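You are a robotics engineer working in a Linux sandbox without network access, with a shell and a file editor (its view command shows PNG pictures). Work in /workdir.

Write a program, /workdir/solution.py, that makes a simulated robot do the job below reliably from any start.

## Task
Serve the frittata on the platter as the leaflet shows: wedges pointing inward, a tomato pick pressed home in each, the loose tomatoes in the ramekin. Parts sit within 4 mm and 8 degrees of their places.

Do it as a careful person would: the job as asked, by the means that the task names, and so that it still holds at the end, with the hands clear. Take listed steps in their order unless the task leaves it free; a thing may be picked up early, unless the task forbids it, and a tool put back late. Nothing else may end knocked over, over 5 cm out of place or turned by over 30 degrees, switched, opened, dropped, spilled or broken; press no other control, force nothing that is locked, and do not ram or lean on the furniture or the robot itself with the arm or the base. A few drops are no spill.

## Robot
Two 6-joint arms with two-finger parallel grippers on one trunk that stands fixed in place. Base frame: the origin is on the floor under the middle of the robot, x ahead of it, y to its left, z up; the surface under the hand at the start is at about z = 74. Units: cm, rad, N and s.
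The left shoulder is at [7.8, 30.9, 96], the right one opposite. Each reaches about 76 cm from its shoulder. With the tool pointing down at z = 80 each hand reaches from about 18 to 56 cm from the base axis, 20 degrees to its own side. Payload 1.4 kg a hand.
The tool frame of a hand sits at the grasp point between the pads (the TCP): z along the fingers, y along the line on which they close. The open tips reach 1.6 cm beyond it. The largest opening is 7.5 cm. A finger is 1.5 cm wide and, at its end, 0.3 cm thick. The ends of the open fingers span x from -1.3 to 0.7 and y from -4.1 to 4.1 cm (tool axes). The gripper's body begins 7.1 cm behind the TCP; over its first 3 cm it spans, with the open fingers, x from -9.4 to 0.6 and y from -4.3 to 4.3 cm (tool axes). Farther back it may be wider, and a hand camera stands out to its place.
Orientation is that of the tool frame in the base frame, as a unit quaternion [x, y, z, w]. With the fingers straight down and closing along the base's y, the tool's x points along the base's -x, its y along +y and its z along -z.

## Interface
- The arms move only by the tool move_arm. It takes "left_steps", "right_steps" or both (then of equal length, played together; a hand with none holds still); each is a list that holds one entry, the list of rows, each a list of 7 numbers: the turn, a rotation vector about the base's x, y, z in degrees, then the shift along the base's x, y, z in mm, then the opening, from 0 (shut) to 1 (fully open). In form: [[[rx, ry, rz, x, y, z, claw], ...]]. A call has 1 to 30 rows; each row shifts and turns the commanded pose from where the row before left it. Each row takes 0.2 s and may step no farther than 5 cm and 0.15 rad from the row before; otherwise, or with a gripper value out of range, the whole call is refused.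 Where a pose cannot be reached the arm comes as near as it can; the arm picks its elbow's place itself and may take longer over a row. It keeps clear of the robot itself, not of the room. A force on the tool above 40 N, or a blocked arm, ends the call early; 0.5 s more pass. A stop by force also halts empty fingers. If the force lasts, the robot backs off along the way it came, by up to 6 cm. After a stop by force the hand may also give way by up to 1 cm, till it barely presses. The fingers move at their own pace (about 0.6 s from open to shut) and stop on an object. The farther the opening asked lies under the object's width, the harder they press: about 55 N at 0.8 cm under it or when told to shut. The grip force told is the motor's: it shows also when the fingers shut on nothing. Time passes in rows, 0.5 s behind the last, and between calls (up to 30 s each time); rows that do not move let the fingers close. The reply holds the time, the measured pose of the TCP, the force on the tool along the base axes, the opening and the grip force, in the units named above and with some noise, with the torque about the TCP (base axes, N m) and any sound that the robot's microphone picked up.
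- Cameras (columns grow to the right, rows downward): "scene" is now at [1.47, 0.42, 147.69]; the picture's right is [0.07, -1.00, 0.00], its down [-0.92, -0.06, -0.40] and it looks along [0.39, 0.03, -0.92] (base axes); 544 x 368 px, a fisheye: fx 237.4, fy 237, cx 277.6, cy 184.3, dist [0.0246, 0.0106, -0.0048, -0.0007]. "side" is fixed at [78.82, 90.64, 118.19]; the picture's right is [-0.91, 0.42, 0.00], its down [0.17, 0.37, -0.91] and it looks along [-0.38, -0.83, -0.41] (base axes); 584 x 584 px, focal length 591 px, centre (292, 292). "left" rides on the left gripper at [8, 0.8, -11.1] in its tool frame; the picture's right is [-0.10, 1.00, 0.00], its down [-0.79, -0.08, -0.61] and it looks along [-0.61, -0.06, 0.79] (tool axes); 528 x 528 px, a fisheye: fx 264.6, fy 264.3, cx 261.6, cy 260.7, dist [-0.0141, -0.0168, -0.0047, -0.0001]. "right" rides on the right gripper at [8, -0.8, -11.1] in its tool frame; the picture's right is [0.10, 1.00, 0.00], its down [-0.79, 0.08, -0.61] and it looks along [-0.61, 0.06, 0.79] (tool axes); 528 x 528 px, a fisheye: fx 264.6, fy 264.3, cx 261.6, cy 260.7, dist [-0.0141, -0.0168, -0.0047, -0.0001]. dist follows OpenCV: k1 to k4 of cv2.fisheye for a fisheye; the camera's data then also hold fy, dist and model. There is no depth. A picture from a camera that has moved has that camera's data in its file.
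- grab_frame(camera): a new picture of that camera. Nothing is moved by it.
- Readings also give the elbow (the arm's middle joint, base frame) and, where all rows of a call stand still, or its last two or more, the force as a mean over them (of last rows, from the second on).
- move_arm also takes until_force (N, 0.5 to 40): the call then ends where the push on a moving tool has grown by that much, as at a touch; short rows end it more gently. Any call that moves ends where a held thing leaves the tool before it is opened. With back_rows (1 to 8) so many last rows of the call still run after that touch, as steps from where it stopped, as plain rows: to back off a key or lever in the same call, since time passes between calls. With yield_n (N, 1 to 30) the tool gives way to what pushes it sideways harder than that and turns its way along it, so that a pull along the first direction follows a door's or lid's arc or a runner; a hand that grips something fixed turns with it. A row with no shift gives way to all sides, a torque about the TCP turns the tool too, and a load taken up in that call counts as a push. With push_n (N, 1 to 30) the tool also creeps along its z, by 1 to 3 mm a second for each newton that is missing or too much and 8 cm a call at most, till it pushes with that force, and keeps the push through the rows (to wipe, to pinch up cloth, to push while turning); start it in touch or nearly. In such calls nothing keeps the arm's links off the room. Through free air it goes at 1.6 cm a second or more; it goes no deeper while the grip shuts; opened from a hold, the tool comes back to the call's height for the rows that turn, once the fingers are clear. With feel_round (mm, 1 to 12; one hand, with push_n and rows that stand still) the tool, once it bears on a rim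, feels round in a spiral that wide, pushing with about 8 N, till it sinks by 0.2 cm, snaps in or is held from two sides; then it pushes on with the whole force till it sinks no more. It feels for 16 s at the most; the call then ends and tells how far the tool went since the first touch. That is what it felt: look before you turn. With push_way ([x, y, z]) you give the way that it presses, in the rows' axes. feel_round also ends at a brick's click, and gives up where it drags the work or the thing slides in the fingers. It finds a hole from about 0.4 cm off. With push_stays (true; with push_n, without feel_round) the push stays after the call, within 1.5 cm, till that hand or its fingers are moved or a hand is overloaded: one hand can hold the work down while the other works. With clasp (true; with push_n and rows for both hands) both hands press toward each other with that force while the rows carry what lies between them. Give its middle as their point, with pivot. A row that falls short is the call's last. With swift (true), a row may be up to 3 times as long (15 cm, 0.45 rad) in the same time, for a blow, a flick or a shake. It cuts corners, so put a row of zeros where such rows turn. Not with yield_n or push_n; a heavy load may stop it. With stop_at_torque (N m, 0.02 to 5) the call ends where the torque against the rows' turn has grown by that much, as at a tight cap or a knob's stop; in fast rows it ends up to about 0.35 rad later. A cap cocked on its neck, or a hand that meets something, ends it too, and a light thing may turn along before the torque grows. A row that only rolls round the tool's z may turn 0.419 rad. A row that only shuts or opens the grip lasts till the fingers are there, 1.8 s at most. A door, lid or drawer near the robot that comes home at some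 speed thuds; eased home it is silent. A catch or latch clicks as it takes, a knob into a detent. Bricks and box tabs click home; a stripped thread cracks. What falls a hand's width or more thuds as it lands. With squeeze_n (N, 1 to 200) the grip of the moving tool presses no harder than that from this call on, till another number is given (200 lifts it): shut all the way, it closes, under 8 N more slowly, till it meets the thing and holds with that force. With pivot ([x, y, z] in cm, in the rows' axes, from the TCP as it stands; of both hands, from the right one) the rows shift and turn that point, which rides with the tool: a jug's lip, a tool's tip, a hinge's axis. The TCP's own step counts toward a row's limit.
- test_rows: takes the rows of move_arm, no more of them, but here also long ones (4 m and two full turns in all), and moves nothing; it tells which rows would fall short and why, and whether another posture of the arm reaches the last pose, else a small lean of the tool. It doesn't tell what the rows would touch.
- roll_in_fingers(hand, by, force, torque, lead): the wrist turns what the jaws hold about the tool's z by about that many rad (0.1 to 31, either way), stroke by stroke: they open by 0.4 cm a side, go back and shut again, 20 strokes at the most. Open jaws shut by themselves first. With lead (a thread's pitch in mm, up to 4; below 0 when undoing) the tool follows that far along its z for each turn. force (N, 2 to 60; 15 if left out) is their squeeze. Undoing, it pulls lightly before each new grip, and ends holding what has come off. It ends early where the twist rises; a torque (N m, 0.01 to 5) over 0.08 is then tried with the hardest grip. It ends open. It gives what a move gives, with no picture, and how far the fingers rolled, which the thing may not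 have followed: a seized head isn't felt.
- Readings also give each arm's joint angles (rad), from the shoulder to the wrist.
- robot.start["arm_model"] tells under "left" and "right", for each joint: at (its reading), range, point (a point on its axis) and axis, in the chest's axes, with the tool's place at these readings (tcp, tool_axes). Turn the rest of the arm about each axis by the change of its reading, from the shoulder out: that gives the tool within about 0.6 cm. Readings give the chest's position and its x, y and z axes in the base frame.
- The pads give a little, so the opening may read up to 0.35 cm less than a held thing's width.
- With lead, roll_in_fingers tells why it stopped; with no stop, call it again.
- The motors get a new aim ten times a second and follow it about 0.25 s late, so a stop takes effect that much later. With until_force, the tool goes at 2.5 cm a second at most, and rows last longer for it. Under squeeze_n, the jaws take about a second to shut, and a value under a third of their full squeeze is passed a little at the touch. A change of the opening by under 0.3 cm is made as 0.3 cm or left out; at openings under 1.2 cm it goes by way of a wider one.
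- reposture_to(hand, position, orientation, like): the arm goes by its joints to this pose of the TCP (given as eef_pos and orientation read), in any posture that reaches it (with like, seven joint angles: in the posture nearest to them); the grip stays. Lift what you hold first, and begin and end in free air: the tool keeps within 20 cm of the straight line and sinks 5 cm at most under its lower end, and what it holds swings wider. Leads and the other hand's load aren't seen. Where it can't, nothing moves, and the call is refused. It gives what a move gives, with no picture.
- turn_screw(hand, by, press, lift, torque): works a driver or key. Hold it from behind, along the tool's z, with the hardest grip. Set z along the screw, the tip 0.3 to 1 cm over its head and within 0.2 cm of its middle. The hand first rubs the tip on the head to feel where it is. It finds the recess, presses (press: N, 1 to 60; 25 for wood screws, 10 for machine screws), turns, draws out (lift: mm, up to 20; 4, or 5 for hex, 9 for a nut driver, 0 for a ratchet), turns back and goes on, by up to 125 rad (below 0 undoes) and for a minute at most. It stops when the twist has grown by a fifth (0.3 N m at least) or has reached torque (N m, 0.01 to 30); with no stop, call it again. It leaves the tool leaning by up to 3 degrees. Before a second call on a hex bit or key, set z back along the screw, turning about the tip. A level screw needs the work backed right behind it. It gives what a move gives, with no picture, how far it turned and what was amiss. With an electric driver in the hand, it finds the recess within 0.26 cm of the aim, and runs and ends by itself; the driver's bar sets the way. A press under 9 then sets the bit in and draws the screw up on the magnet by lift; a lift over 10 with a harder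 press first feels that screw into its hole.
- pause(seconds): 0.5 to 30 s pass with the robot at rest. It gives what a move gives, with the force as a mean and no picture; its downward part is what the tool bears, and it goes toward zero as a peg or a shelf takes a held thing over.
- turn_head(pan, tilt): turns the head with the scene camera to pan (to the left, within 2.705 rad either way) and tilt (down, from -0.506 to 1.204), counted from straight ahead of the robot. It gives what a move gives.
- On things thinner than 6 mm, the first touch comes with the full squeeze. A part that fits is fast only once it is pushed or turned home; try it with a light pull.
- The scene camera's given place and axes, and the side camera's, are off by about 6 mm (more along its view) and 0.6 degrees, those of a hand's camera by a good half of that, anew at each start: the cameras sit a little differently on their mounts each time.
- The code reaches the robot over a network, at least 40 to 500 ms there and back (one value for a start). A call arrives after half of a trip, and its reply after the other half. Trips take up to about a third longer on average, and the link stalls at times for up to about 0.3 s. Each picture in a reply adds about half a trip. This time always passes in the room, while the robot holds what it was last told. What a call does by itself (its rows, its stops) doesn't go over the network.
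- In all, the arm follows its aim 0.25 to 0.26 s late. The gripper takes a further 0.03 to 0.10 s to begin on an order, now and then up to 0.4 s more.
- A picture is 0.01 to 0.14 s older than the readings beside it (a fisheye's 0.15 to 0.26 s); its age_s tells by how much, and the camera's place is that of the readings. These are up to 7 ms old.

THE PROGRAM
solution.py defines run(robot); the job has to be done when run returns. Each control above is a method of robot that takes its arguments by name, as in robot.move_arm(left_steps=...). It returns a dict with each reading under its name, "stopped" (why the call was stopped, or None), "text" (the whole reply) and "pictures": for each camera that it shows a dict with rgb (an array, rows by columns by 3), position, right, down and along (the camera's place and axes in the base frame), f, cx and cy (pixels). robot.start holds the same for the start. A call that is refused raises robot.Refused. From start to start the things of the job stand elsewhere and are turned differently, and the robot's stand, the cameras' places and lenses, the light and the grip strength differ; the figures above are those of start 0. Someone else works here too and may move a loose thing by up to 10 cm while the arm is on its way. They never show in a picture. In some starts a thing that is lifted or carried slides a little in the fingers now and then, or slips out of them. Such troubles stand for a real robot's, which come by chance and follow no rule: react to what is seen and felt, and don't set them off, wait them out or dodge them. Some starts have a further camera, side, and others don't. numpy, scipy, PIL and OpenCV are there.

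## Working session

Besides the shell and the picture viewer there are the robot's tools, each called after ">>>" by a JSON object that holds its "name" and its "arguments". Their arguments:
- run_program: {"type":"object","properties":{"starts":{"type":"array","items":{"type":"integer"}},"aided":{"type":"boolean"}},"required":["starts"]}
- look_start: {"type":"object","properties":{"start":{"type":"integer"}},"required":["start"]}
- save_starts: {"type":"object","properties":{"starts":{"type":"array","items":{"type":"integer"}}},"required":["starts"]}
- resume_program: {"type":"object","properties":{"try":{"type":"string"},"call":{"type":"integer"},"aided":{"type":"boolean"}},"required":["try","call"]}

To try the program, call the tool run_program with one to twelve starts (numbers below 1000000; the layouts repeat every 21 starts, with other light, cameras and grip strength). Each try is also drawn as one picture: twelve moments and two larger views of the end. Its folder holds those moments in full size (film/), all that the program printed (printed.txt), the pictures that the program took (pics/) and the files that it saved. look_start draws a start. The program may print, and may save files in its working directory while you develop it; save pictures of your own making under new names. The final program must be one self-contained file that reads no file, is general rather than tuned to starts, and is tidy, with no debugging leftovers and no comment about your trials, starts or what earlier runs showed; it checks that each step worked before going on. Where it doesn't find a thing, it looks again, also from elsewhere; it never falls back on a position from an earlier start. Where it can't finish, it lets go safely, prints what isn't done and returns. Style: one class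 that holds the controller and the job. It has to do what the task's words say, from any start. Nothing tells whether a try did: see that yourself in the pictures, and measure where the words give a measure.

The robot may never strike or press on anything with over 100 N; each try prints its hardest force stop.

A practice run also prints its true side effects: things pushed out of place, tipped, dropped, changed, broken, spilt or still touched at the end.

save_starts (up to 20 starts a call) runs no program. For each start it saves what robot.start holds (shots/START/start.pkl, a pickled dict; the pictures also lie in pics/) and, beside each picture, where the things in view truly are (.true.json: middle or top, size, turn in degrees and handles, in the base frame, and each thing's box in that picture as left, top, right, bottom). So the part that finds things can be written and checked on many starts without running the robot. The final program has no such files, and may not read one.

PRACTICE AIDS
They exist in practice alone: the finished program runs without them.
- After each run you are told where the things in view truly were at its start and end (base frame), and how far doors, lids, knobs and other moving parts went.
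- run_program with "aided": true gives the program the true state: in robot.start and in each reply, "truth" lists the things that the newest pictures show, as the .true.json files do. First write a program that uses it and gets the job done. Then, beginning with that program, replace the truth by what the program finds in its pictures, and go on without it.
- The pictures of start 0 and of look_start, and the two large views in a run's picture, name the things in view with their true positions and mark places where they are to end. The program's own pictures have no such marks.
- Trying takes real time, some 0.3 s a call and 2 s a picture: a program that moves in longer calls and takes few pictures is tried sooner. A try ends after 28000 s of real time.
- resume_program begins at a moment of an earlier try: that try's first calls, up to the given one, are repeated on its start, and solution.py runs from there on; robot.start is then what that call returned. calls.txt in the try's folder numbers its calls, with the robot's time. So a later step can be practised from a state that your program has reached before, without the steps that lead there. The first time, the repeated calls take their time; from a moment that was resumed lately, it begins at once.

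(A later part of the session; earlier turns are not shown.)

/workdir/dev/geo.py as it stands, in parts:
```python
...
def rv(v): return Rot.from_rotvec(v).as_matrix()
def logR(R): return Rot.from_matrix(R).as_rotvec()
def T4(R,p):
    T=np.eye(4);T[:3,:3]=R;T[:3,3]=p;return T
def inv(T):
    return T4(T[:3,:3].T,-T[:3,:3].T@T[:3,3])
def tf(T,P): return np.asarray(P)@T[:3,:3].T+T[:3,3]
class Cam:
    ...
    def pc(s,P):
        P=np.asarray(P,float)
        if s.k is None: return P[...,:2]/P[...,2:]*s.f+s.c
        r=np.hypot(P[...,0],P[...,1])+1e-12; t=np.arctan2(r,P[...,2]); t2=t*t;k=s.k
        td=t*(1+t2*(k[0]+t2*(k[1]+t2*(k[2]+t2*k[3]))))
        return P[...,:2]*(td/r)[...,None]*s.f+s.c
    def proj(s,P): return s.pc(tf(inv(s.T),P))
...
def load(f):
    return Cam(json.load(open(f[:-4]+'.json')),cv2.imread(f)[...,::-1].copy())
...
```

View /workdir/v/a.png

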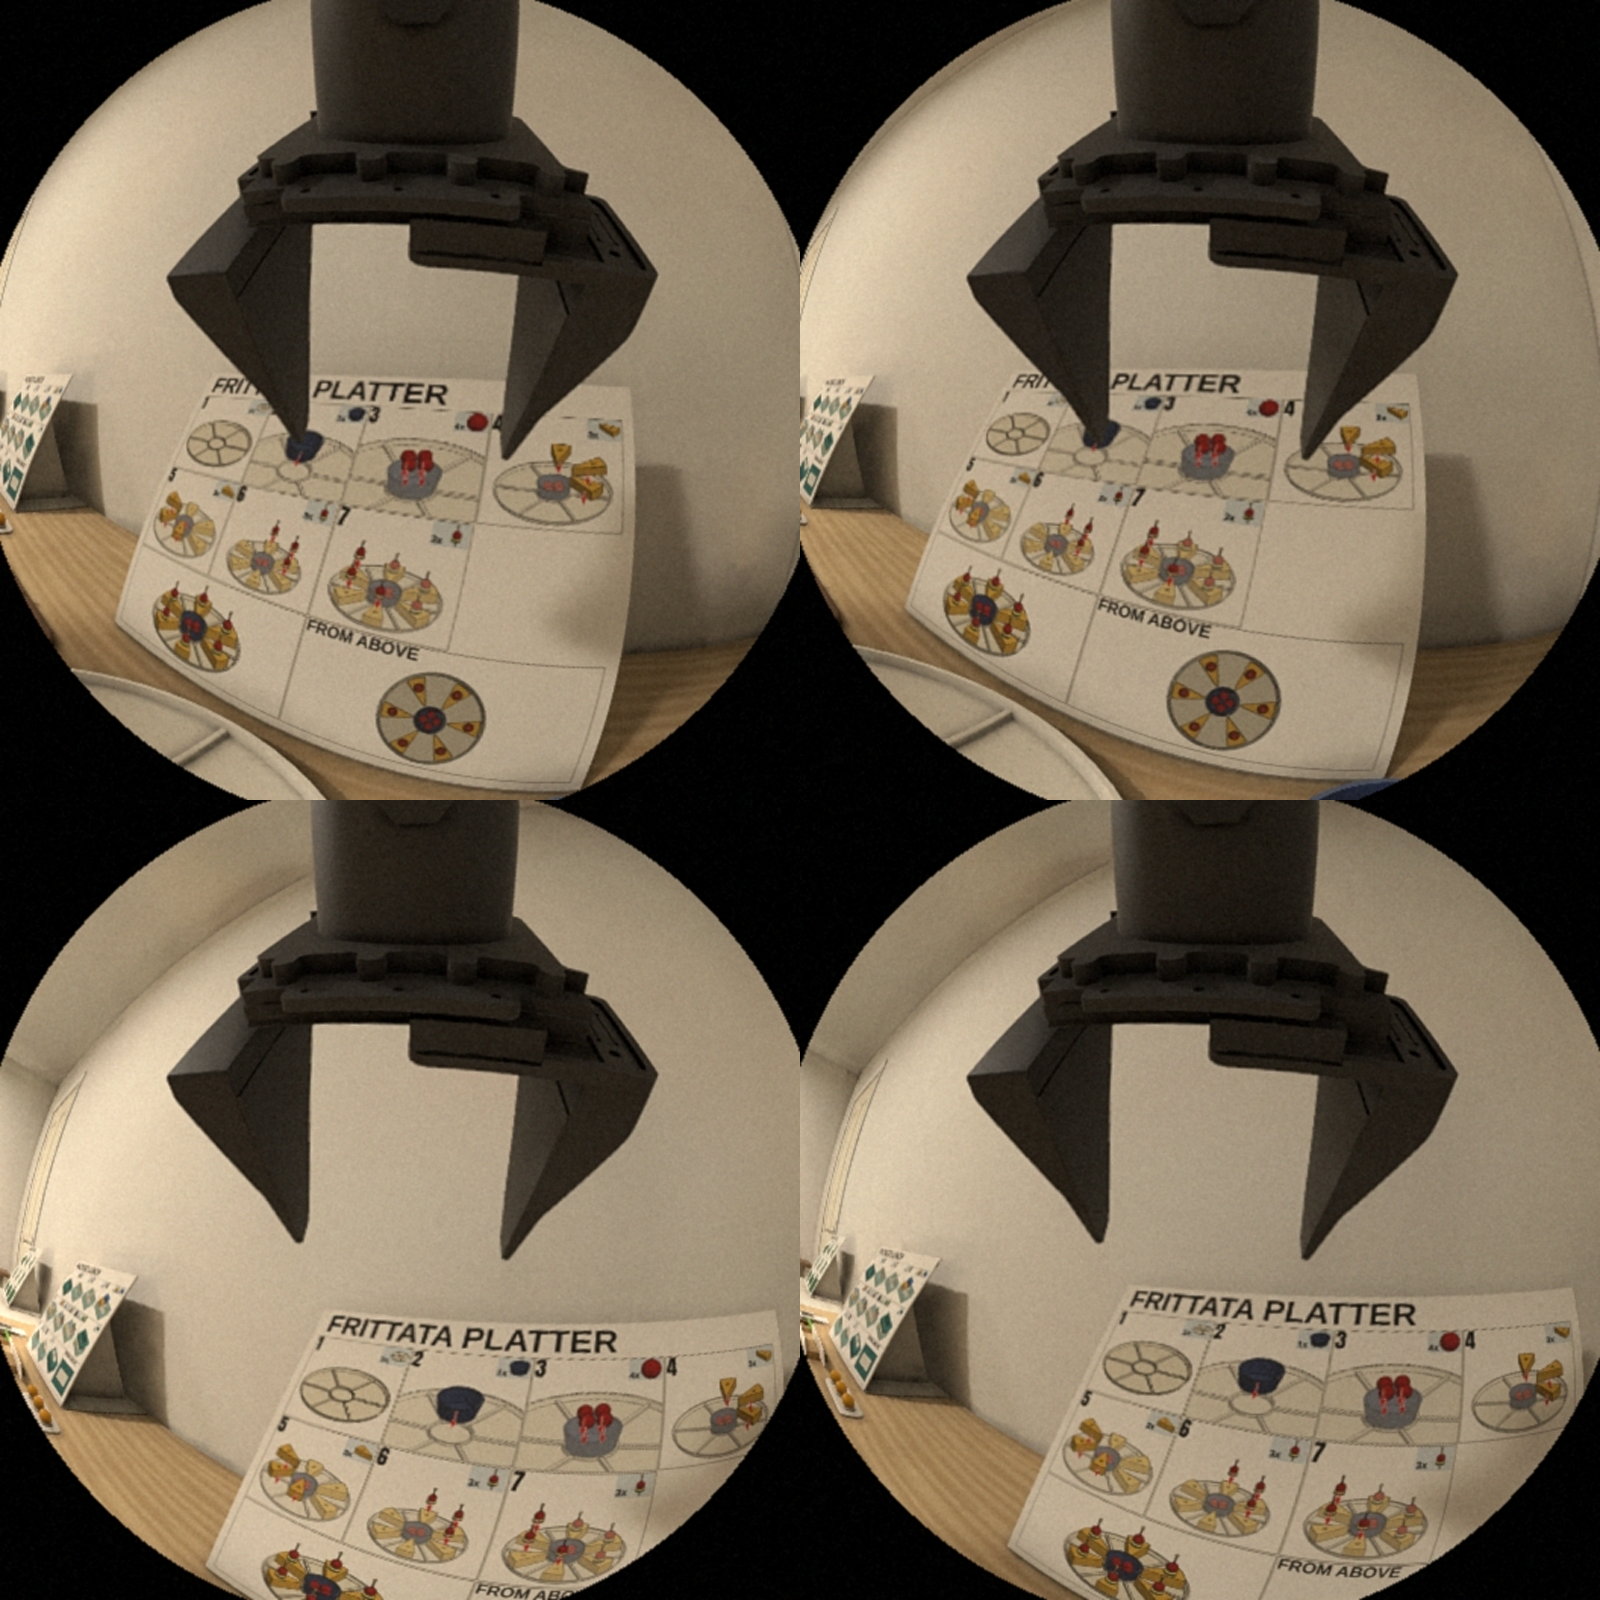

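View /workdir/v/b.png

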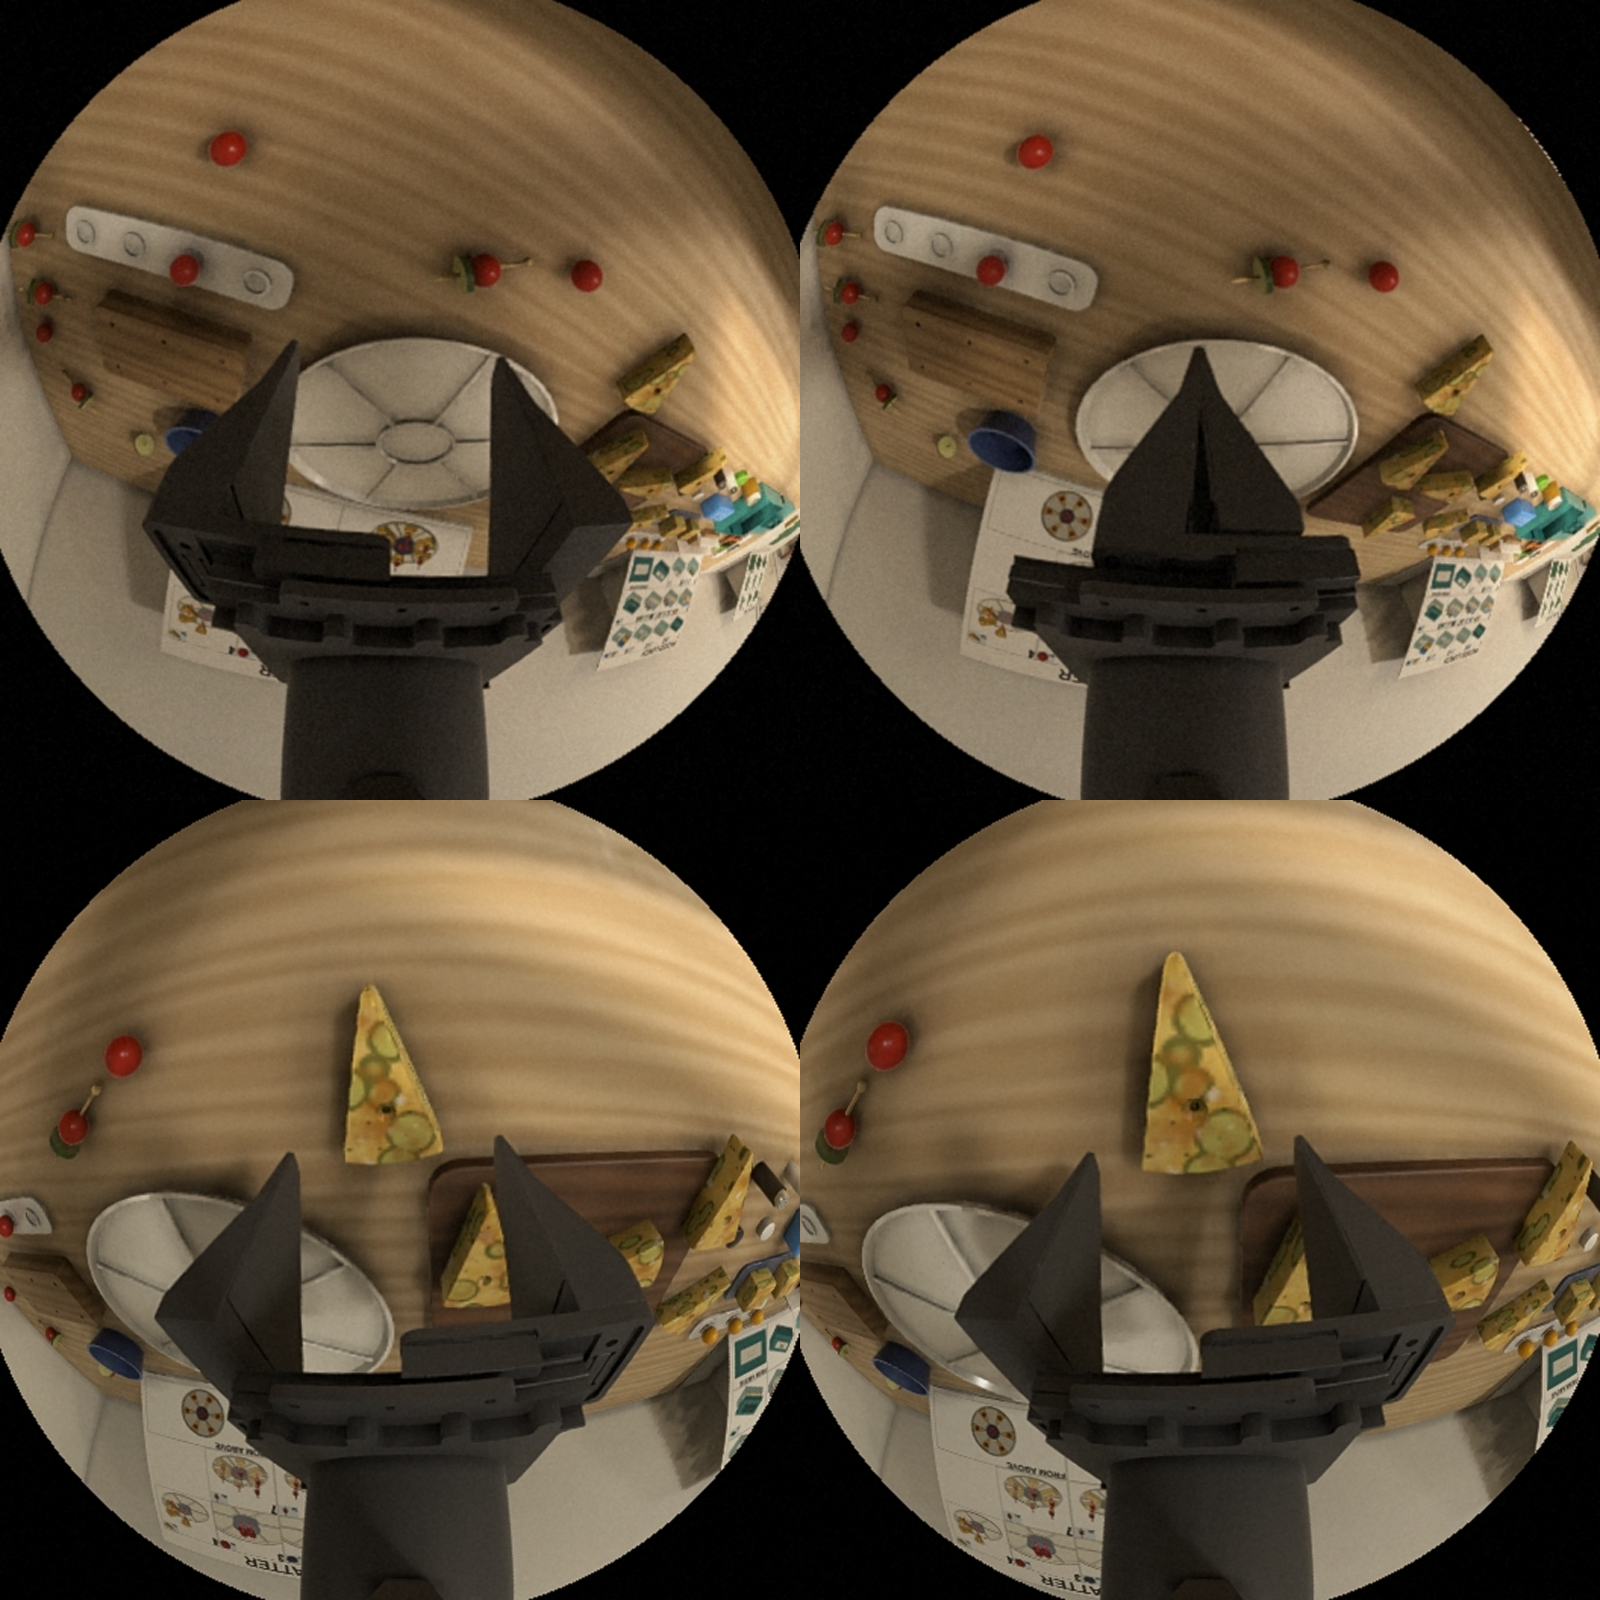

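```bash
cd /workdir; cat > dev/truecam.py <<'E'
from geo import *
from scipy.optimize import least_squares
SG=np.array([[a,b,c] for a in(-1,1) for b in(-1,1) for c in(-1,1)])*.5
def corners(t):
    return (SG*t['size'])@rv([0,0,np.radians(t['yaw'])]).T+t['centre']
def truecam(cam,things,verbose=False):
    th=[t for t in things if 'box' in t and t['tilt']==0]
    C=np.array([corners(t) for t in th]);Bx=np.array([t['box'] for t in th],float)
    T0=cam.T.copy()
    def res(x):
        T=T0@T4(rv(x[:3]),x[3:6]); uv=cam.pc(tf(inv(T),C))
        return (np.concatenate([uv.min(1),uv.max(1)],1)-Bx).ravel()
    r=least_squares(res,np.zeros(6),loss='soft_l1',f_scale=.7)
    if verbose:
        for t,e in zip(th,r.fun.reshape(-1,4)): print(t['name'],t['box'],e.round(1))
    J=r.jac; cov=np.linalg.inv(J.T@J)*.4**2
    return T0@T4(rv(r.x[:3]),r.x[3:6]),np.sqrt(np.mean(r.fun**2)),np.sqrt(np.diag(cov))
E
python3 -c "
import sys;sys.path.insert(0,'dev')
from truecam import *
np.set_printoptions(precision=2,suppress=True)
L=pickle.load(open('runs/003_start0/log.pkl','rb'))
print(type(L[0]['truth']),L[0]['taken'], L[0]['truth'] if len(str(L[0]['truth']))<300 else str(L[0]['truth'])[:600])
c=load('shots/0/pics/000_right.png'); th=json.load(open('shots/0/pics/000_right.true.json'))['things']
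T,e,sd=truecam(c,th,True); print(e,sd,T[:3,3]-c.T[:3,3],np.degrees(logR(T[:3,:3]@c.T[:3,:3].T)))
for i in range(20):
  for h in ('left','right','scene'):
    c=load('shots/%d/pics/000_%s.png'%(i,h)); th=json.load(open('shots/%d/pics/000_%s.true.json'%(i,h)))['things']
    T,e,sd=truecam(c,th); print(i,h,round(e,2),T[:3,3]-c.T[:3,3],np.degrees(logR(T[:3,:3]@c.T[:3,:3].T)),end=' | ')
  print()
"

```

```text
<class 'list'>  [{'name': 'serving platter', 'centre': [56.5, 1.0, 74.8], 'size': [29.4, 29.4, 1.6], 'yaw': -90.0, 'tilt': 0, 'foot_top_z': [74.0, 75.6]}, {'name': 'salad ramekin', 'centre': [66.4, -20.9, 75.7], 'size': [8.6, 8.6, 3.4], 'yaw': -93.0, 'tilt': 0, 'foot_top_z': [74.0, 77.4]}, {'name': 'salad tomato', 'centre': [32.6, 2.7, 75.2], 'size': [2.4, 2.4, 2.4], 'yaw': 36.0, 'tilt': 0, 'foot_top_z': [74.0, 76.4]}, {'name': 'salad tomato', 'centre': [58.1, -42.7, 75.2], 'size': [2.4, 2.4, 2.4], 'yaw': -22.0, 'tilt': 0, 'foot_top_z': [74.0, 76.4]}, {'name': 'salad tomato', 'centre': [44.0, -23.8, 75.8], 's
serving platter [292, 214, 426, 321] [-9.8 -9.5 20.4  2.6]
salad ramekin [231, 291, 274, 327] [-0.1 -2.6  3.   2. ]
salad tomato [408, 163, 424, 181] [-5.4 -1.9 -0.2  3. ]
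salad tomato [138, 266, 149, 278] [ 0.1 -2.4  5.4  5.8]
salad tomato [250, 146, 268, 163] [-2.8 -0.9  1.9  7.4]
frittata wedge [470, 278, 495, 304] [ 0.1 -3.8  0.3  0.3]
frittata wedge [440, 175, 478, 228] [ 1.   4.   0.2 -0.8]
frittata wedge [440, 234, 470, 273] [-2.1 -0.8  4.4  0.4]
frittata wedge [488, 232, 512, 266] [-1.2  0.2  2.3  0.1]
frittata wedge [441, 280, 467, 311] [-6.  -0.3  0.1 -0.2]
frittata wedge [461, 253, 490, 277] [-5.3 -0.3 -0.5  2.8]
4.635074253252356 [0.01 0.   0.   0.2  0.28 0.11] [-0.92  0.16  0.48] [ 0.7  -1.89 -0.72]
0 left 7.58 [-1.19 -1.32  2.13] [ 1.63 -0.73  3.1 ] | 0 right 4.64 [-0.92  0.16  0.48] [ 0.7  -1.89 -0.72] | 0 scene 1.94 [0.87 0.29 1.17] [ 0.33  1.26 -0.53] | 
1 left 10.56 [-1.4  -0.69  2.22] [ 2.63  1.36 -0.64] | 1 right 6.57 [-0.83 -0.51  1.15] [ 0.23  0.56 -1.06] | 1 scene 4.43 [-0.33  1.34  3.28] [-1.05  1.14  0.53] | 
2 left 9.42 [-0.32  0.33 -0.2 ] [-0.94 -3.18  0.5 ] | 2 right 5.86 [-1.06  0.02 -0.24] [-0.35 -4.57 -1.02] | 2 scene 2.67 [-3.51 -1.41  0.55] [-0.1  -2.05  0.49] | 
3 left 4.99 [ 0.05 -0.13  0.42] [ 1.78 -0.26  1.32] | 3 right 5.9 [-0.44 -0.57  0.58] [-0.22  0.4   0.57] | 3 scene 3.76 [-1.47  1.89 -0.61] [-1.09 -0.92 -0.67] | 
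4 left 10.09 [-1.27 -1.3   0.2 ] [ 0.4  -2.67  2.  ] | 4 right 5.76 [-1.3   1.18  0.16] [-1.29 -5.97 -2.58] | 4 scene 6.21 [ -6.43 -13.9    0.09] [ 6.94 -2.81  3.36] | 
5 left 5.91 [-0.55 -0.63  0.69] [-0.91  0.39  1.62] | 5 right 6.49 [-0.55  0.09  0.65] [-1.36  0.56 -3.04] | 5 scene 3.01 [-1.85 -0.81  4.22] [-0.96  0.98 -0.07] | 
6 left 7.5 [0.12 0.31 0.95] [ 2.62  2.06 -2.53] | 6 right 5.18 [ 0.59 -0.68  0.86] [0.61 1.66 1.28] | 6 scene 2.17 [-1.23  2.11  0.49] [-1.53 -0.27 -0.56] | 
7 left 10.46 [-0.25 -0.3  -0.78] [ 0.42 -1.46 -0.31] | 7 right 8.47 [-1.38  0.71  3.25] [-3.31 -0.97 -0.38] | 7 scene 5.21 [-1.14 -2.16  0.12] [ 0.54 -0.89 -0.08] | 
8 left 7.08 [-1.73 -0.   -0.4 ] [ 0.17 -3.22 -0.61] | 8 right 7.2 [0.3  1.39 1.51] [-3.29  1.45 -2.02] | 8 scene 2.77 [ -2.76 -10.46  -1.58] [ 5.99 -2.95  2.82] | 
9 left 5.94 [3.13 1.89 3.13] [-0.42  4.57  2.08] | 9 right 6.53 [ 0.61 -0.32  0.69] [-1.59  0.13  0.74] | 9 scene 2.6 [ 0.83 -0.8   2.24] [ 0.93  1.97 -0.09] | 
10 left 9.17 [-1.39 -0.64  0.93] [ 2.86 -3.92  0.49] | 10 right 7.25 [ 0.59 -0.11  1.21] [-1.83  0.76  3.95] | 10 scene 2.11 [-0.99 -2.96 -0.49] [ 1.63 -0.13  0.72] | 
11 left 7.22 [-0.51  0.25  1.22] [-0.61  0.73  0.6 ] | 11 right 5.16 [0.15 0.48 0.47] [-0.19  0.81 -2.29] | 11 scene 4.08 [-0.55 -1.6   2.55] [1.05 1.17 0.15] | 
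12 left 8.25 [-2.02 -0.53 -0.32] [ 0.28 -1.33  1.82] | 12 right 9.19 [-0.55  0.2   1.44] [-2.13 -0.06 -1.23] | 12 scene 4.48 [-5.52 -6.89 -0.2 ] [ 4.72 -3.22  1.08] | 
13 left 10.38 [-0.96 -1.7   0.36] [ 0.02 -0.47  3.47] | 13 right 4.85 [0.79 0.54 0.63] [ 1.87  0.33 -3.33] | 13 scene 4.96 [ -9.2  -13.24  -7.29] [ 6.63 -6.95  3.2 ] | 
14 left 7.87 [-0.26 -1.99  3.83] [2.44 4.84 0.88] | 14 right 5.36 [ 0.05 -0.08  0.96] [0.93 1.48 0.7 ] | 14 scene 2.48 [-4.22 -5.62 -4.49] [ 2.64 -3.36  2.16] | 
15 left 7.79 [3.04 5.2  4.06] [-1.04  7.15 -5.38] | 15 right 5.99 [-1.19 -0.43  0.01] [ 1.41 -0.55  1.23] | 15 scene 4.1 [1.86 0.49 7.23] [-0.5   3.66 -0.4 ] | 
16 left 9.42 [-0.69  0.3   0.5 ] [ 0.29 -0.9  -4.27] | 16 right 5.04 [-0.45  0.04  1.02] [-0.58  0.15  1.24] | 16 scene 3.82 [ 2.32 -0.47  2.36] [-0.27  1.82 -0.53] | 
17 left 7.74 [-0.   -0.54  0.44] [0.34 0.41 0.53] | 17 right 6.04 [-0.13 -0.38  0.38] [ 1.25 -0.62  0.33] | 17 scene 3.17 [-2.61  3.7   0.3 ] [-0.8  -1.07 -2.38] | 
18 left 5.21 [-1.1  -0.98  0.77] [-0.98 -1.68  0.86] | 18 right 5.38 [0.53 0.23 1.7 ] [-3.7   3.22 -0.51] | 18 scene 4.03 [-3.49 -3.48 -0.1 ] [ 2.45 -2.4   0.65] | 
19 left 5.38 [-0.98 -1.44 -0.49] [-1.47 -1.45  5.84] | 19 right 5.99 [-0.75  0.03  2.02] [-0.71  2.57 -1.5 ] | 19 scene 4.54 [-3.68 -5.7  -3.02] [ 3.34 -2.53  0.68] | 
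```

```bash
cd /workdir; python3 -c "
import sys;sys.path.insert(0,'dev')
from truecam import *
np.set_printoptions(precision=1,suppress=True)
for i in (0,2,4):
  c=load('shots/%d/pics/000_right.png'%i); th=json.load(open('shots/%d/pics/000_right.true.json'%i))['things']
  im=c.rgb.astype(float); red=(im[...,0]>2.6*im[...,1])&(im[...,0]>50)
  n,lab,st,ce=cv2.connectedComponentsWithStats(red.astype(np.uint8))
  for t in th:
    if t['name']=='salad tomato' and 'box' in t:
        b=np.array(t['box'],float); bc=(b[:2]+b[2:])/2; p=c.proj(t['centre']); k=np.argmin(np.linalg.norm(ce-bc,axis=1))
        print(i,b,'boxc',bc,'proj',p,'blob',ce[k],st[k,2:4])
"

```

```text
0 [408. 163. 424. 181.] boxc [416. 172.] proj [417.7 178.8] blob [415.6 170.4] [12 12]
0 [138. 266. 149. 278.] boxc [143.5 272. ] proj [144.9 278.6] blob [142.6 270.4] [9 9]
0 [236. 207. 252. 223.] boxc [244. 215.] proj [246.5 222.5] blob [243.4 215. ] [13 13]
0 [250. 146. 268. 163.] boxc [259.  154.5] proj [261.7 161.4] blob [258.6 154. ] [15 15]
2 [413. 178. 431. 197.] boxc [422.  187.5] proj [415.8 199.9] blob [421.  186.5] [13 14]
2 [316. 118. 340. 140.] boxc [328. 129.] proj [323.3 143.3] blob [327.6 128.6] [19 18]
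2 [267. 103. 291. 125.] boxc [279. 114.] proj [275.4 127.6] blob [278.6 113.2] [20 18]
4 [156. 122. 179. 144.] boxc [167.5 133. ] proj [166.1 149.6] blob [167.3 132.7] [17 17]
4 [233. 141. 255. 161.] boxc [244. 151.] proj [240.3 169.3] blob [244.2 150.1] [17 17]
4 [116. 216. 131. 232.] boxc [123.5 224. ] proj [117.7 239.7] blob [122.7 223.4] [12 12]
4 [277. 188. 296. 206.] boxc [286.5 197. ] proj [280.2 216.7] blob [286.1 196.7] [15 16]
```

```bash
cd /workdir; cat > dev/kin.py <<'E'
from geo import *
R0=np.diag([-1.,1,-1])
def rot(axis,a):
    a=np.asarray(a,float); c,s=np.cos(a),np.sin(a); M=np.zeros(a.shape+(3,3)); i,j=(axis+1)%3,(axis+2)%3
    M[...,axis,axis]=1;M[...,i,i]=c;M[...,j,j]=c;M[...,i,j]=-s;M[...,j,i]=s; return M
def ori(az=0,pitch=0,side=0,roll=0):
    d=np.radians
    return rot(2,d(az))@rot(1,-d(pitch))@rot(0,d(side))@rot(2,d(roll))@R0
class Kin:
    def __init__(s,start,h):
        m=start['arm_model'][h]; s.h=h
        use=[0,1,3,4,5,6]
        P=np.array(m['point'])[use]+start['chest position']; A=np.array(m['axis'])[use]; at=np.array(m['at'])[use]
        P=np.array(m['point'])[use]+np.round(start['chest position'],1)
        R=np.array(m['tool_axes']).T; tcp=np.array(m['tcp'])+np.round(start['chest position'],1)
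        rad=np.cross(A[1],[0,0,1.])
        s.sign=np.array([np.sign(A[0,2]),1,1,1,np.sign(A[4]@rad),-np.sign(A[5]@R[:,2])])
        s.zero=np.array([0,0,0,0,np.pi/2,0.])
        s.base=np.array([P[0,0],P[0,1],P[1,2]]); s.l0=(P[1]-P[0])@rad
        s.l1=np.linalg.norm(P[2]-P[1]); s.l2=np.linalg.norm(P[3]-P[2])
        s.zero[2]=at[1]+at[2]-np.arctan2((P[3]-P[2])@rad,(P[3]-P[2])[2]); s.zero[3]=-s.zero[2]
        t=np.linalg.lstsq(np.c_[A[4],-A[5]],P[5]-P[4],rcond=None)[0]; W=P[4]+t[0]*A[4]
        s.l3=np.linalg.norm(W-P[3]); s.off=(tcp-W)@R
        s.l3dir=np.arctan2((W-P[3])@rad,(W-P[3])[2])%(2*np.pi)-at[1:4].sum()
        lim=(np.array(m['range'])[use]-s.zero[:,None])*s.sign[:,None]; s.lo=lim.min(1); s.hi=lim.max(1)
    def canon(s,q7): return (np.array(q7)[[0,1,3,4,5,6]]-s.zero)*s.sign
    def chain(s,q):
        q=np.asarray(q,float); az=q[...,0]; r=np.stack([np.cos(az),np.sin(az),0*az],-1); z=np.array([0,0,1.])
        def d(a): return np.sin(a)[...,None]*r+np.cos(a)[...,None]*z
        S=s.base+s.l0*r; E=S+s.l1*d(q[...,1]); V=E+s.l2*d(q[...,1]+q[...,2]); ph=q[...,1:4].sum(-1); W=V+s.l3*d(ph)
        R=rot(2,az)@rot(1,ph-np.pi)@rot(0,q[...,4])@rot(2,q[...,5])@R0
        return S,E,V,W,R,W+R@s.off
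    def fk(s,q):
        *_,R,p=s.chain(q); return T4(R,p)
    def ik(s,R,p):
        W=p-R@s.off-s.base; az=np.arctan2(W[...,1],W[...,0])
        M=rot(2,-az)@R@R0
        ph=np.arctan2(M[...,0,2],M[...,2,2])+np.pi; side=-np.arcsin(np.clip(M[...,1,2],-1,1)); roll=np.arctan2(M[...,1,0],M[...,1,1])
        x=np.hypot(W[...,0],W[...,1])-s.l0-s.l3*np.sin(ph); z=W[...,2]-s.l3*np.cos(ph); D=np.hypot(x,z)
        a3=np.arccos(np.clip((D*D-s.l1**2-s.l2**2)/(2*s.l1*s.l2),-1,1))
        a2=np.arctan2(x,z)-np.arctan2(s.l2*np.sin(a3),s.l1+s.l2*np.cos(a3))
        q=np.stack([az,a2,a3,ph-a2-a3,side,roll],-1)
        return q,s.l1+s.l2-D,np.minimum(q-s.lo,s.hi-q).min(-1)
E
python3 -c "
import sys;sys.path.insert(0,'dev')
from kin import *
np.set_printoptions(precision=4,suppress=True)
for i in range(3):
    d=pickle.load(open('shots/%d/start.pkl'%i,'rb'))
    for h in ('left','right'):
        k=Kin(d,h); q=k.canon(d[h+'_joint angles']); T=k.fk(q); R=Rot.from_quat(d[h+'_orientation']).as_matrix()
        print(h,k.sign,k.zero[2],k.l0,k.l3,k.l3dir,k.off,T[:3,3]-d[h+'_eef_pos'],logR(T[:3,:3]@R.T),k.ik(R,np.array(d[h+'_eef_pos']))[0]-q)
print(k.lo,k.hi)
"
cat > dev/b1.py <<'E'
from kin import *
import time
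class B:
    def __init__(s,robot):
        s.r=robot; s.last=dict(robot.start); H=('left','right'); s.cmd={h:s.pose(h) for h in H}; s.claw={h:1. for h in H}; s.log=[]; s.k={h:Kin(robot.start,h) for h in H}; s.verbose=True
        s.pics=[]
    def pose(s,h): return T4(Rot.from_quat(s.last[h+'_orientation']).as_matrix(),s.last[h+'_eef_pos'])
    def q(s,h):
        P=s.pose(h); return s.k[h].ik(P[:3,:3],P[:3,3])[0]
    def qc(s,h):
        P=s.cmd[h]; return s.k[h].ik(P[:3,:3],P[:3,3])[0]
    def path(s,h,Ts,claw=None,still=0,**kw):
        if claw is not None: s.claw[h]=claw
        C=s.cmd[h]; rows=[]
        for T in Ts:
            q,m,lim=s.k[h].ik(T[:3,:3],T[:3,3])
            if m<0.1 or lim<0.01: print('UNREACHABLE',T[:3,3],m,lim)
            rows.append([float(x) for x in [*np.degrees(logR(T[:3,:3]@C[:3,:3].T)),*(10*(T[:3,3]-C[:3,3])),s.claw[h]]]); C=T
        rows+=[[0.]*6+[float(s.claw[h])]]*still
        while rows:
            s.last=s.r.move_arm(**{h+'_steps':[rows[:30]]},**kw); rows=rows[30:]
        s.cmd[h]=C
        s.log.append(dict(h=h,qc=s.qc(h),q=s.q(h),qj=s.k[h].canon(s.last[h+'_joint angles']),t=s.last['clock'],F=s.last[h+'_ft_force'],M=s.last[h+'_wrist_torque']))
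        if s.verbose: s.show(h)
    def move(s,h,p,R=None,step=4.,**kw):
        C=s.cmd[h]; R=C[:3,:3] if R is None else R
        d=np.array(p)-C[:3,3]; w=logR(R@C[:3,:3].T)
        n=int(max(1,np.ceil(np.linalg.norm(d)/step),np.ceil(np.linalg.norm(w)/.13)))
        s.path(h,[T4(rv(w*i/n)@C[:3,:3],C[:3,3]+d*i/n) for i in range(1,n+1)],**kw)
    def jmove(s,h,q,step=4.,**kw):
        q0=s.qc(h); n=1
        while True:
            Ts=[s.k[h].fk(q0+(q-q0)*i/n) for i in range(n+1)]
            if all(np.linalg.norm(a[:3,3]-b[:3,3])<step and np.linalg.norm(logR(a[:3,:3]@b[:3,:3].T))<.14 for a,b in zip(Ts,Ts[1:])): break
            n+=1
        s.path(h,Ts[1:],**kw)
    def show(s,h,tag=''):
        P=s.pose(h);C=s.cmd[h];L=s.last
        print(tag,h,'t',L['clock'],'cmd',C[:3,3].round(2),'err',(P[:3,3]-C[:3,3]).round(2),np.degrees(logR(P[:3,:3]@C[:3,:3].T)).round(1),'F',L[h+'_ft_force'],'gap',L[h+'_finger_gap'],L[h+'_gripper_force'],L['stopped'])
    def grab(s,c):
        r=s.r.grab_frame(camera=c)
        d=dict(cam=c,pic=r['pictures'][c],truth=r.get('truth'),read={k:v for k,v in s.last.items() if k not in('pictures','truth','text','arm_model')})
        if c in s.cmd: d['qc']=s.qc(c); d['q']=s.q(c)
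        s.pics.append(d); return d
    def save(s):
        pickle.dump(dict(log=s.log,pics=s.pics,start={k:v for k,v in s.r.start.items()}),open('log.pkl','wb'))
E
cat > solution.py <<'E'
import sys; sys.path.insert(0,'/workdir/dev')
from b1 import *
def run(robot):
    b=B(robot); b.verbose=False; h='right'
    b.move(h,[45,-10,90],ori(25,25),still=4)
    q0=b.qc(h)
    for j in range(6):
        q=q0.copy()
        for st in [.06]+[-.008]*8+[.008]*8+[-.06]:
            q[j]+=st*(1 if j<3 else 1.5); b.jmove(h,q,still=1)
    b.save()
E
```

```text
left [-1.  1.  1.  1.  1.  1.] 0.24001484691079544 1.9945779999999995 7.399323870308733 0.0003460113387663277 [ 4.4017  0.0001 16.6252] [0.0348 0.0285 0.0466] [ 0.0014 -0.0012  0.0019] [-0.0002 -0.0003  0.0024 -0.0005 -0.0007 -0.0017]
right [ 1.  1.  1.  1. -1. -1.] 0.23993525441245667 1.9946880000000007 7.396681462177841 0.0005227437127000023 [ 4.3923 -0.0044 16.6363] [ 0.0249 -0.0572 -0.0248] [0.0002 0.0014 0.0011] [ 0.0021 -0.0017  0.0007 -0.0005 -0.0005 -0.0032]
left [-1.  1.  1.  1.  1.  1.] 0.24008991497528043 1.9960359999999995 7.400541005286838 0.0011227021943982507 [ 4.394   0.0006 16.6297] [-0.0158  0.0093  0.0032] [0.0004 0.0028 0.0007] [ 0.0001 -0.002   0.0018 -0.0024 -0.0012 -0.0008]
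right [ 1.  1.  1.  1. -1. -1.] 0.24018225114652214 2.0045340000000005 7.398601868193914 -0.00025053978448053016 [ 4.4016  0.0057 16.6244] [-0.0086  0.0076 -0.0076] [-0.0006  0.0015 -0.001 ] [-0.0005 -0.0009  0.0007 -0.0011  0.0009  0.0015]
left [-1.  1.  1.  1.  1.  1.] 0.23989423422211398 1.9990370000000004 7.396161803665524 -0.0010771029494631712 [ 4.4059  0.0017 16.6272] [-0.0076 -0.0263 -0.0093] [-0.0008  0.0003 -0.0003] [ 0.0004  0.0001 -0.0005 -0.      0.0008 -0.0001]
right [ 1.  1.  1.  1. -1. -1.] 0.2404246850751428 1.9974989999999995 7.401044451707944 0.0005342314419940486 [ 4.3952 -0.0001 16.635 ] [-0.0067 -0.0027  0.0002] [ 0.0004  0.0002 -0.001 ] [ 0.0004 -0.0001  0.     -0.0003 -0.0004  0.0006]
[-2.5831 -1.5359 -0.2055 -1.2955 -1.5359 -2.0595] [3.0194 2.0595 2.8139 1.7763 1.5359 2.0595]
```

>>> {"name": "run_program", "arguments": {"starts": [0]}}

```text
start 0: the program ran to its end; ended at 151 s after 109 calls; force stops 0; side effects: none; picture: runs/004_start0/film.png
truly, at the start (base frame, cm): serving platter middle [56.5, 1.0, 74.8], turned -90.0 degrees; salad ramekin middle [66.4, -20.9, 75.7], turned -93.0 degrees; salad tomato middle [32.6, 2.7, 75.2], turned 36.0 degrees; salad tomato middle [58.1, -42.7, 75.2], turned -22.0 degrees; salad tomato middle [44.0, -23.8, 75.8], turned 71.0 degrees; salad tomato middle [34.3, -22.5, 75.2], turned -154.0 degrees; frittata wedge middle [59.6, 46.8, 75.3], turned -39.0 degrees; frittata wedge middle [36.0, 16.8, 75.3], turned 3.0 degrees; frittata wedge middle [47.2, 22.0, 76.5], turned 0.0 degrees; frittata wedge middle [44.1, 40.5, 76.5], turned 3.0 degrees; frittata wedge middle [60.4, 30.0, 76.5], turned 180.0 degrees; frittata wedge middle [50.1, 31.3, 76.5], turned 103.0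 degrees; tomato pick middle [36.0, -4.1, 75.2], turned 122.0 degrees; tomato pick middle [74.5, -30.0, 75.2], turned -27.0 degrees; tomato pick middle [31.9, -41.7, 75.2], turned -117.0 degrees; tomato pick middle [45.3, -43.2, 75.2], turned 87.0 degrees
truly, at the end (base frame, cm): serving platter middle [56.5, 1.0, 74.8], turned -90.0 degrees; salad ramekin middle [66.4, -20.9, 75.7], turned -93.0 degrees; salad tomato middle [32.6, 2.7, 75.2], turned 36.0 degrees; salad tomato middle [58.1, -42.7, 75.2], turned -22.0 degrees; salad tomato middle [44.0, -23.8, 75.8], turned 71.0 degrees; salad tomato middle [34.3, -22.5, 75.2], turned -154.0 degrees; frittata wedge middle [59.6, 46.8, 75.3], turned -39.0 degrees; frittata wedge middle [36.0, 16.8, 75.3], turned 3.0 degrees; frittata wedge middle [47.2, 22.0, 76.5], turned 0.0 degrees; frittata wedge middle [44.1, 40.5, 76.5], turned 3.0 degrees; frittata wedge middle [60.4, 30.0, 76.5], turned 180.0 degrees; frittata wedge middle [50.1, 31.3, 76.5], turned 103.0 degrees; tomato pick middle [36.0, -4.1, 75.2], turned 122.0 degrees; tomato pick middle [74.5, -30.0, 75.2], turned -27.0 degrees; tomato pick middle [31.9, -41.7, 75.2], turned -117.0 degrees; tomato pick middle [45.3, -43.2, 75.2], turned 87.0 degrees
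```

```bash
cd /workdir; python3 -c "
import sys;sys.path.insert(0,'dev')
from kin import *
np.set_printoptions(precision=1,suppress=True,linewidth=200)
L=pickle.load(open('runs/004_start0/log.pkl','rb'))['log']
q0=L[0]['qc']; print(q0, (L[0]['qj']-q0)*1000)
for j in range(6):
    S=L[1+18*j:19+18*j]
    print('joint',j,'cmd',np.array([(l['qc'][j]-q0[j])*1000 for l in S]))
    print('        q ',np.array([(l['q'][j]-q0[j])*1000 for l in S]))
    print('        qj',np.array([(l['qj'][j]-q0[j])*1000 for l in S]))
    print('    others',(S[0]['q']-S[0]['qc'])*1000,(S[-2]['q']-S[-2]['qc'])*1000)
print([l['t'] for l in L[:5]])
"
```

```text
[ 0.5  0.4  1.4  0.9 -0.  -0. ] [ -3.8  -6.2  -4.3  16.   20.9 -12.4]
joint 0 cmd [60. 52. 44. 36. 28. 20. 12.  4. -4.  4. 12. 20. 28. 36. 44. 52. 60.  0.]
        q  [62.8 60.2 50.9 41.6 35.1 29.3 19.7  7.4  2.6  4.5  7.2 15.5 20.8 30.6 35.6 47.9 53.8 -2.6]
        qj [62.2 59.2 50.2 41.2 34.2 27.2 20.2  8.2  3.2  5.2  6.2 15.2 22.2 31.2 36.2 48.2 54.2 -1.8]
    others [  2.8  -8.3  -2.1  10.2  17.6 -12.6] [-6.2 -6.5 -3.3 11.5 15.2 -5.6]
joint 1 cmd [60. 52. 44. 36. 28. 20. 12.  4. -4.  4. 12. 20. 28. 36. 44. 52. 60.  0.]
        q  [35.5 36.1 35.3 35.5 34.6 33.3 32.9 32.9 28.2 27.8 27.6 29.3 28.8 28.7 30.  32.3 37.4 35.5]
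        qj [35.8 35.8 35.8 35.8 33.8 33.8 33.8 31.8 28.8 28.8 28.8 28.8 28.8 29.8 29.8 31.8 36.8 33.8]
    others [ -0.7 -24.5  -6.   13.9  12.7  -7. ] [  0.1 -22.6  -3.2  12.2   9.1  -7. ]
joint 2 cmd [60. 52. 44. 36. 28. 20. 12.  4. -4.  4. 12. 20. 28. 36. 44. 52. 60.  0.]
        q  [48.2 47.4 46.5 44.8 42.4 42.9 38.6 24.8 10.9  9.3  9.5 12.4 12.7 16.3 30.  41.2 47.1 19. ]
        qj [46.7 46.7 46.7 44.7 44.7 42.7 39.7 26.7 11.7 11.7 11.7 11.7 11.7 18.7 28.7 40.7 44.7 19.7]
    others [ -1.7  28.3 -11.8   7.7  11.2  -5.6] [ -1.5  23.5 -12.9   7.4   9.7  -5. ]
joint 3 cmd [90. 78. 66. 54. 42. 30. 18.  6. -6.  6. 18. 30. 42. 54. 66. 78. 90.  0.]
        q  [63.2 70.9 72.5 69.6 69.2 57.1 42.3 26.3 18.8 17.7 18.5 17.3 29.5 39.1 45.7 61.  70.7 32.1]
        qj [65. 72. 72. 70. 70. 58. 44. 28. 17. 17. 17. 17. 28. 37. 45. 63. 72. 31.]
    others [  0.8  23.1  21.4 -26.8   8.9  -4.2] [  0.6  21.5   9.7 -19.3   7.5  -3.8]
joint 4 cmd [90. 78. 66. 54. 42. 30. 18.  6. -6.  6. 18. 30. 42. 54. 66. 78. 90. -0.]
        q  [70.2 75.3 70.3 70.  58.8 48.8 36.1 25.7 15.9 16.  18.1 20.1 20.8 41.  46.7 57.5 70.1 27.4]
        qj [69.9 74.9 70.9 70.9 60.9 48.9 35.9 27.9 14.9 14.9 18.9 20.9 20.9 39.9 46.9 56.9 70.9 27.9]
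    others [ -1.6  21.2   5.6  24.7 -19.8  -4.9] [ -1.8  16.4   6.3  12.2 -19.9  -4.7]
joint 5 cmd [90. 78. 66. 54. 42. 30. 18.  6. -6.  6. 18. 30. 42. 54. 66. 78. 90. -0.]
        q  [75.9 77.7 75.7 70.  60.7 46.4 39.1 21.4 12.8 12.4 13.1 18.6 29.8 39.6 53.3 63.  72.2 19. ]
        qj [76.6 78.6 76.6 69.6 60.6 45.6 38.6 20.6 12.6 12.6 13.6 17.6 29.6 39.6 53.6 62.6 73.6 20.6]
    others [ -0.5  15.3   6.6  11.   20.5 -14.1] [ -0.1  14.7   0.8  14.6  14.7 -17.8]
[2.8, 4.1, 5.7, 7.1, 8.5]
```

```bash
cd /workdir; cat > solution.py <<'E'
import sys; sys.path.insert(0,'/workdir/dev')
from b1 import *
HP=np.array([[0,4,1.6],[0,-4,1.6],[-9.4,4.5,-7],[-9.4,-4.5,-7],[10,0,-11],[8,0,-9],[1,5,-7],[1,-5,-7],[-9,0,-20]])
def run(robot):
    print('wall',time.time())
    b=B(robot); b.verbose=False; rng=np.random.default_rng(1)
    home={h:b.qc(h) for h in b.cmd}
    py=[t for t in robot.start['truth'] if 'platter' in t['name']][0]['centre'][1]
    b.move('left',[28,42,99],ori(0,0)); home['left']=b.qc('left')
    for h,sg in (('right',-1),('left',1)):
        k=b.k[h]; n=0
        while n<36:
            p=np.array([rng.uniform(32,64),py+sg*rng.uniform(-8,30),rng.uniform(81,98)])
            az=np.degrees(np.arctan2(p[1]-30*sg,p[0]-6))
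            R=ori(az,rng.uniform(-15,55),rng.uniform(-30,30),rng.uniform(-100,100))
            q,m,lim=k.ik(R,p)
            if m<.5 or lim<.1: continue
            q0=b.qc(h); ok=True
            for a in np.linspace(0,1,12):
                P=tf(k.fk(q0+a*(q-q0)),HP)
                if P[:,2].min()<81 or P[:,0].max()>68 or P[:,1].min()<py-45: ok=False
            if not ok: continue
            cam=Cam(robot.start['pictures'][h]); X=inv(T4(Rot.from_quat(robot.start[h+'_orientation']).as_matrix(),robot.start[h+'_eef_pos']))@cam.T
            cam.T=k.fk(q)@X; uv=cam.proj([56,py,75])
            if np.linalg.norm(uv-[262,200])>200: continue
            b.jmove(h,q,still=3); b.grab(h); n+=1
        b.jmove(h,home[h])
    b.save(); print('wall',time.time())
E
```

```text
(no output)
```

>>> {"name": "run_program", "arguments": {"starts": [0,2], "aided": true}}

```text
start 0: the program ran to its end; ended at 330 s after 147 calls; force stops 0; side effects: none; picture: runs/005_start0/film.png
truly, at the start (base frame, cm): serving platter middle [56.5, 1.0, 74.8], turned -90.0 degrees; salad ramekin middle [66.4, -20.9, 75.7], turned -93.0 degrees; salad tomato middle [32.6, 2.7, 75.2], turned 36.0 degrees; salad tomato middle [58.1, -42.7, 75.2], turned -22.0 degrees; salad tomato middle [44.0, -23.8, 75.8], turned 71.0 degrees; salad tomato middle [34.3, -22.5, 75.2], turned -154.0 degrees; frittata wedge middle [59.6, 46.8, 75.3], turned -39.0 degrees; frittata wedge middle [36.0, 16.8, 75.3], turned 3.0 degrees; frittata wedge middle [47.2, 22.0, 76.5], turned 0.0 degrees; frittata wedge middle [44.1, 40.5, 76.5], turned 3.0 degrees; frittata wedge middle [60.4, 30.0, 76.5], turned 180.0 degrees; frittata wedge middle [50.1, 31.3, 76.5], turned 103.0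 degrees; tomato pick middle [36.0, -4.1, 75.2], turned 122.0 degrees; tomato pick middle [74.5, -30.0, 75.2], turned -27.0 degrees; tomato pick middle [31.9, -41.7, 75.2], turned -117.0 degrees; tomato pick middle [45.3, -43.2, 75.2], turned 87.0 degrees
truly, at the end (base frame, cm): serving platter middle [56.5, 1.0, 74.8], turned -90.0 degrees; salad ramekin middle [66.4, -20.9, 75.7], turned -93.0 degrees; salad tomato middle [32.6, 2.7, 75.2], turned 36.0 degrees; salad tomato middle [58.1, -42.7, 75.2], turned -22.0 degrees; salad tomato middle [44.0, -23.8, 75.8], turned 71.0 degrees; salad tomato middle [34.3, -22.5, 75.2], turned -154.0 degrees; frittata wedge middle [59.6, 46.8, 75.3], turned -39.0 degrees; frittata wedge middle [36.0, 16.8, 75.3], turned 3.0 degrees; frittata wedge middle [47.2, 22.0, 76.5], turned 0.0 degrees; frittata wedge middle [44.1, 40.5, 76.5], turned 3.0 degrees; frittata wedge middle [60.4, 30.0, 76.5], turned 180.0 degrees; frittata wedge middle [50.1, 31.3, 76.5], turned 103.0 degrees; tomato pick middle [36.0, -4.1, 75.2], turned 122.0 degrees; tomato pick middle [74.5, -30.0, 75.2], turned -27.0 degrees; tomato pick middle [31.9, -41.7, 75.2], turned -117.0 degrees; tomato pick middle [45.3, -43.2, 75.2], turned 87.0 degrees
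wall 1798406116.1630208
wall 1798406348.9083264

start 2: the program ran to its end; ended at 297 s after 147 calls; force stops 0; side effects: none; picture: runs/005_start2/film.png
truly, at the start (base frame, cm): serving platter middle [56.5, -9.0, 74.8], turned -90.0 degrees; salad ramekin middle [72.1, -37.5, 75.7], turned 57.0 degrees; salad tomato middle [38.9, -13.2, 75.2], turned -94.0 degrees; salad tomato middle [34.1, -28.8, 75.2], turned -178.0 degrees; salad tomato middle [63.5, -49.9, 75.2], turned 36.0 degrees; salad tomato middle [33.1, -34.7, 75.2], turned -100.0 degrees; frittata wedge middle [34.8, 4.1, 75.3], turned -66.0 degrees; frittata wedge middle [70.5, 20.3, 75.3], turned -116.0 degrees; frittata wedge middle [37.9, 18.9, 75.3], turned 81.0 degrees; frittata wedge middle [48.8, 20.1, 76.5], turned 90.0 degrees; frittata wedge middle [59.8, 13.7, 76.5], turned 155.0 degrees; frittata wedge middle [58.0, 37.5, 75.3], turned 154.0 degrees; tomato pick middle [47.6, -40.4, 75.2], turned -85.0 degrees; tomato pick middle [66.9, -27.8, 75.2], turned -75.0 degrees; tomato pick middle [30.7, -48.4, 75.2], turned -165.0 degrees; tomato pick middle [39.2, -26.3, 75.2], turned 79.0 degrees
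truly, at the end (base frame, cm): serving platter middle [56.5, -9.0, 74.8], turned -90.0 degrees; salad ramekin middle [72.1, -37.5, 75.7], turned 57.0 degrees; salad tomato middle [38.9, -13.2, 75.2], turned -94.0 degrees; salad tomato middle [34.1, -28.8, 75.2], turned -178.0 degrees; salad tomato middle [63.5, -49.9, 75.2], turned 36.0 degrees; salad tomato middle [33.1, -34.7, 75.2], turned -100.0 degrees; frittata wedge middle [34.8, 4.1, 75.3], turned -66.0 degrees; frittata wedge middle [70.5, 20.3, 75.3], turned -116.0 degrees; frittata wedge middle [37.9, 18.9, 75.3], turned 81.0 degrees; frittata wedge middle [48.8, 20.1, 76.5], turned 90.0 degrees; frittata wedge middle [59.8, 13.7, 76.5], turned 155.0 degrees; frittata wedge middle [58.0, 37.5, 75.3], turned 154.0 degrees; tomato pick middle [47.6, -40.4, 75.2], turned -85.0 degrees; tomato pick middle [66.9, -27.8, 75.2], turned -75.0 degrees; tomato pick middle [30.7, -48.4, 75.2], turned -165.0 degrees; tomato pick middle [39.2, -26.3, 75.2], turned 79.0 degrees
wall 1798406115.7281659
wall 1798406331.1830895
```

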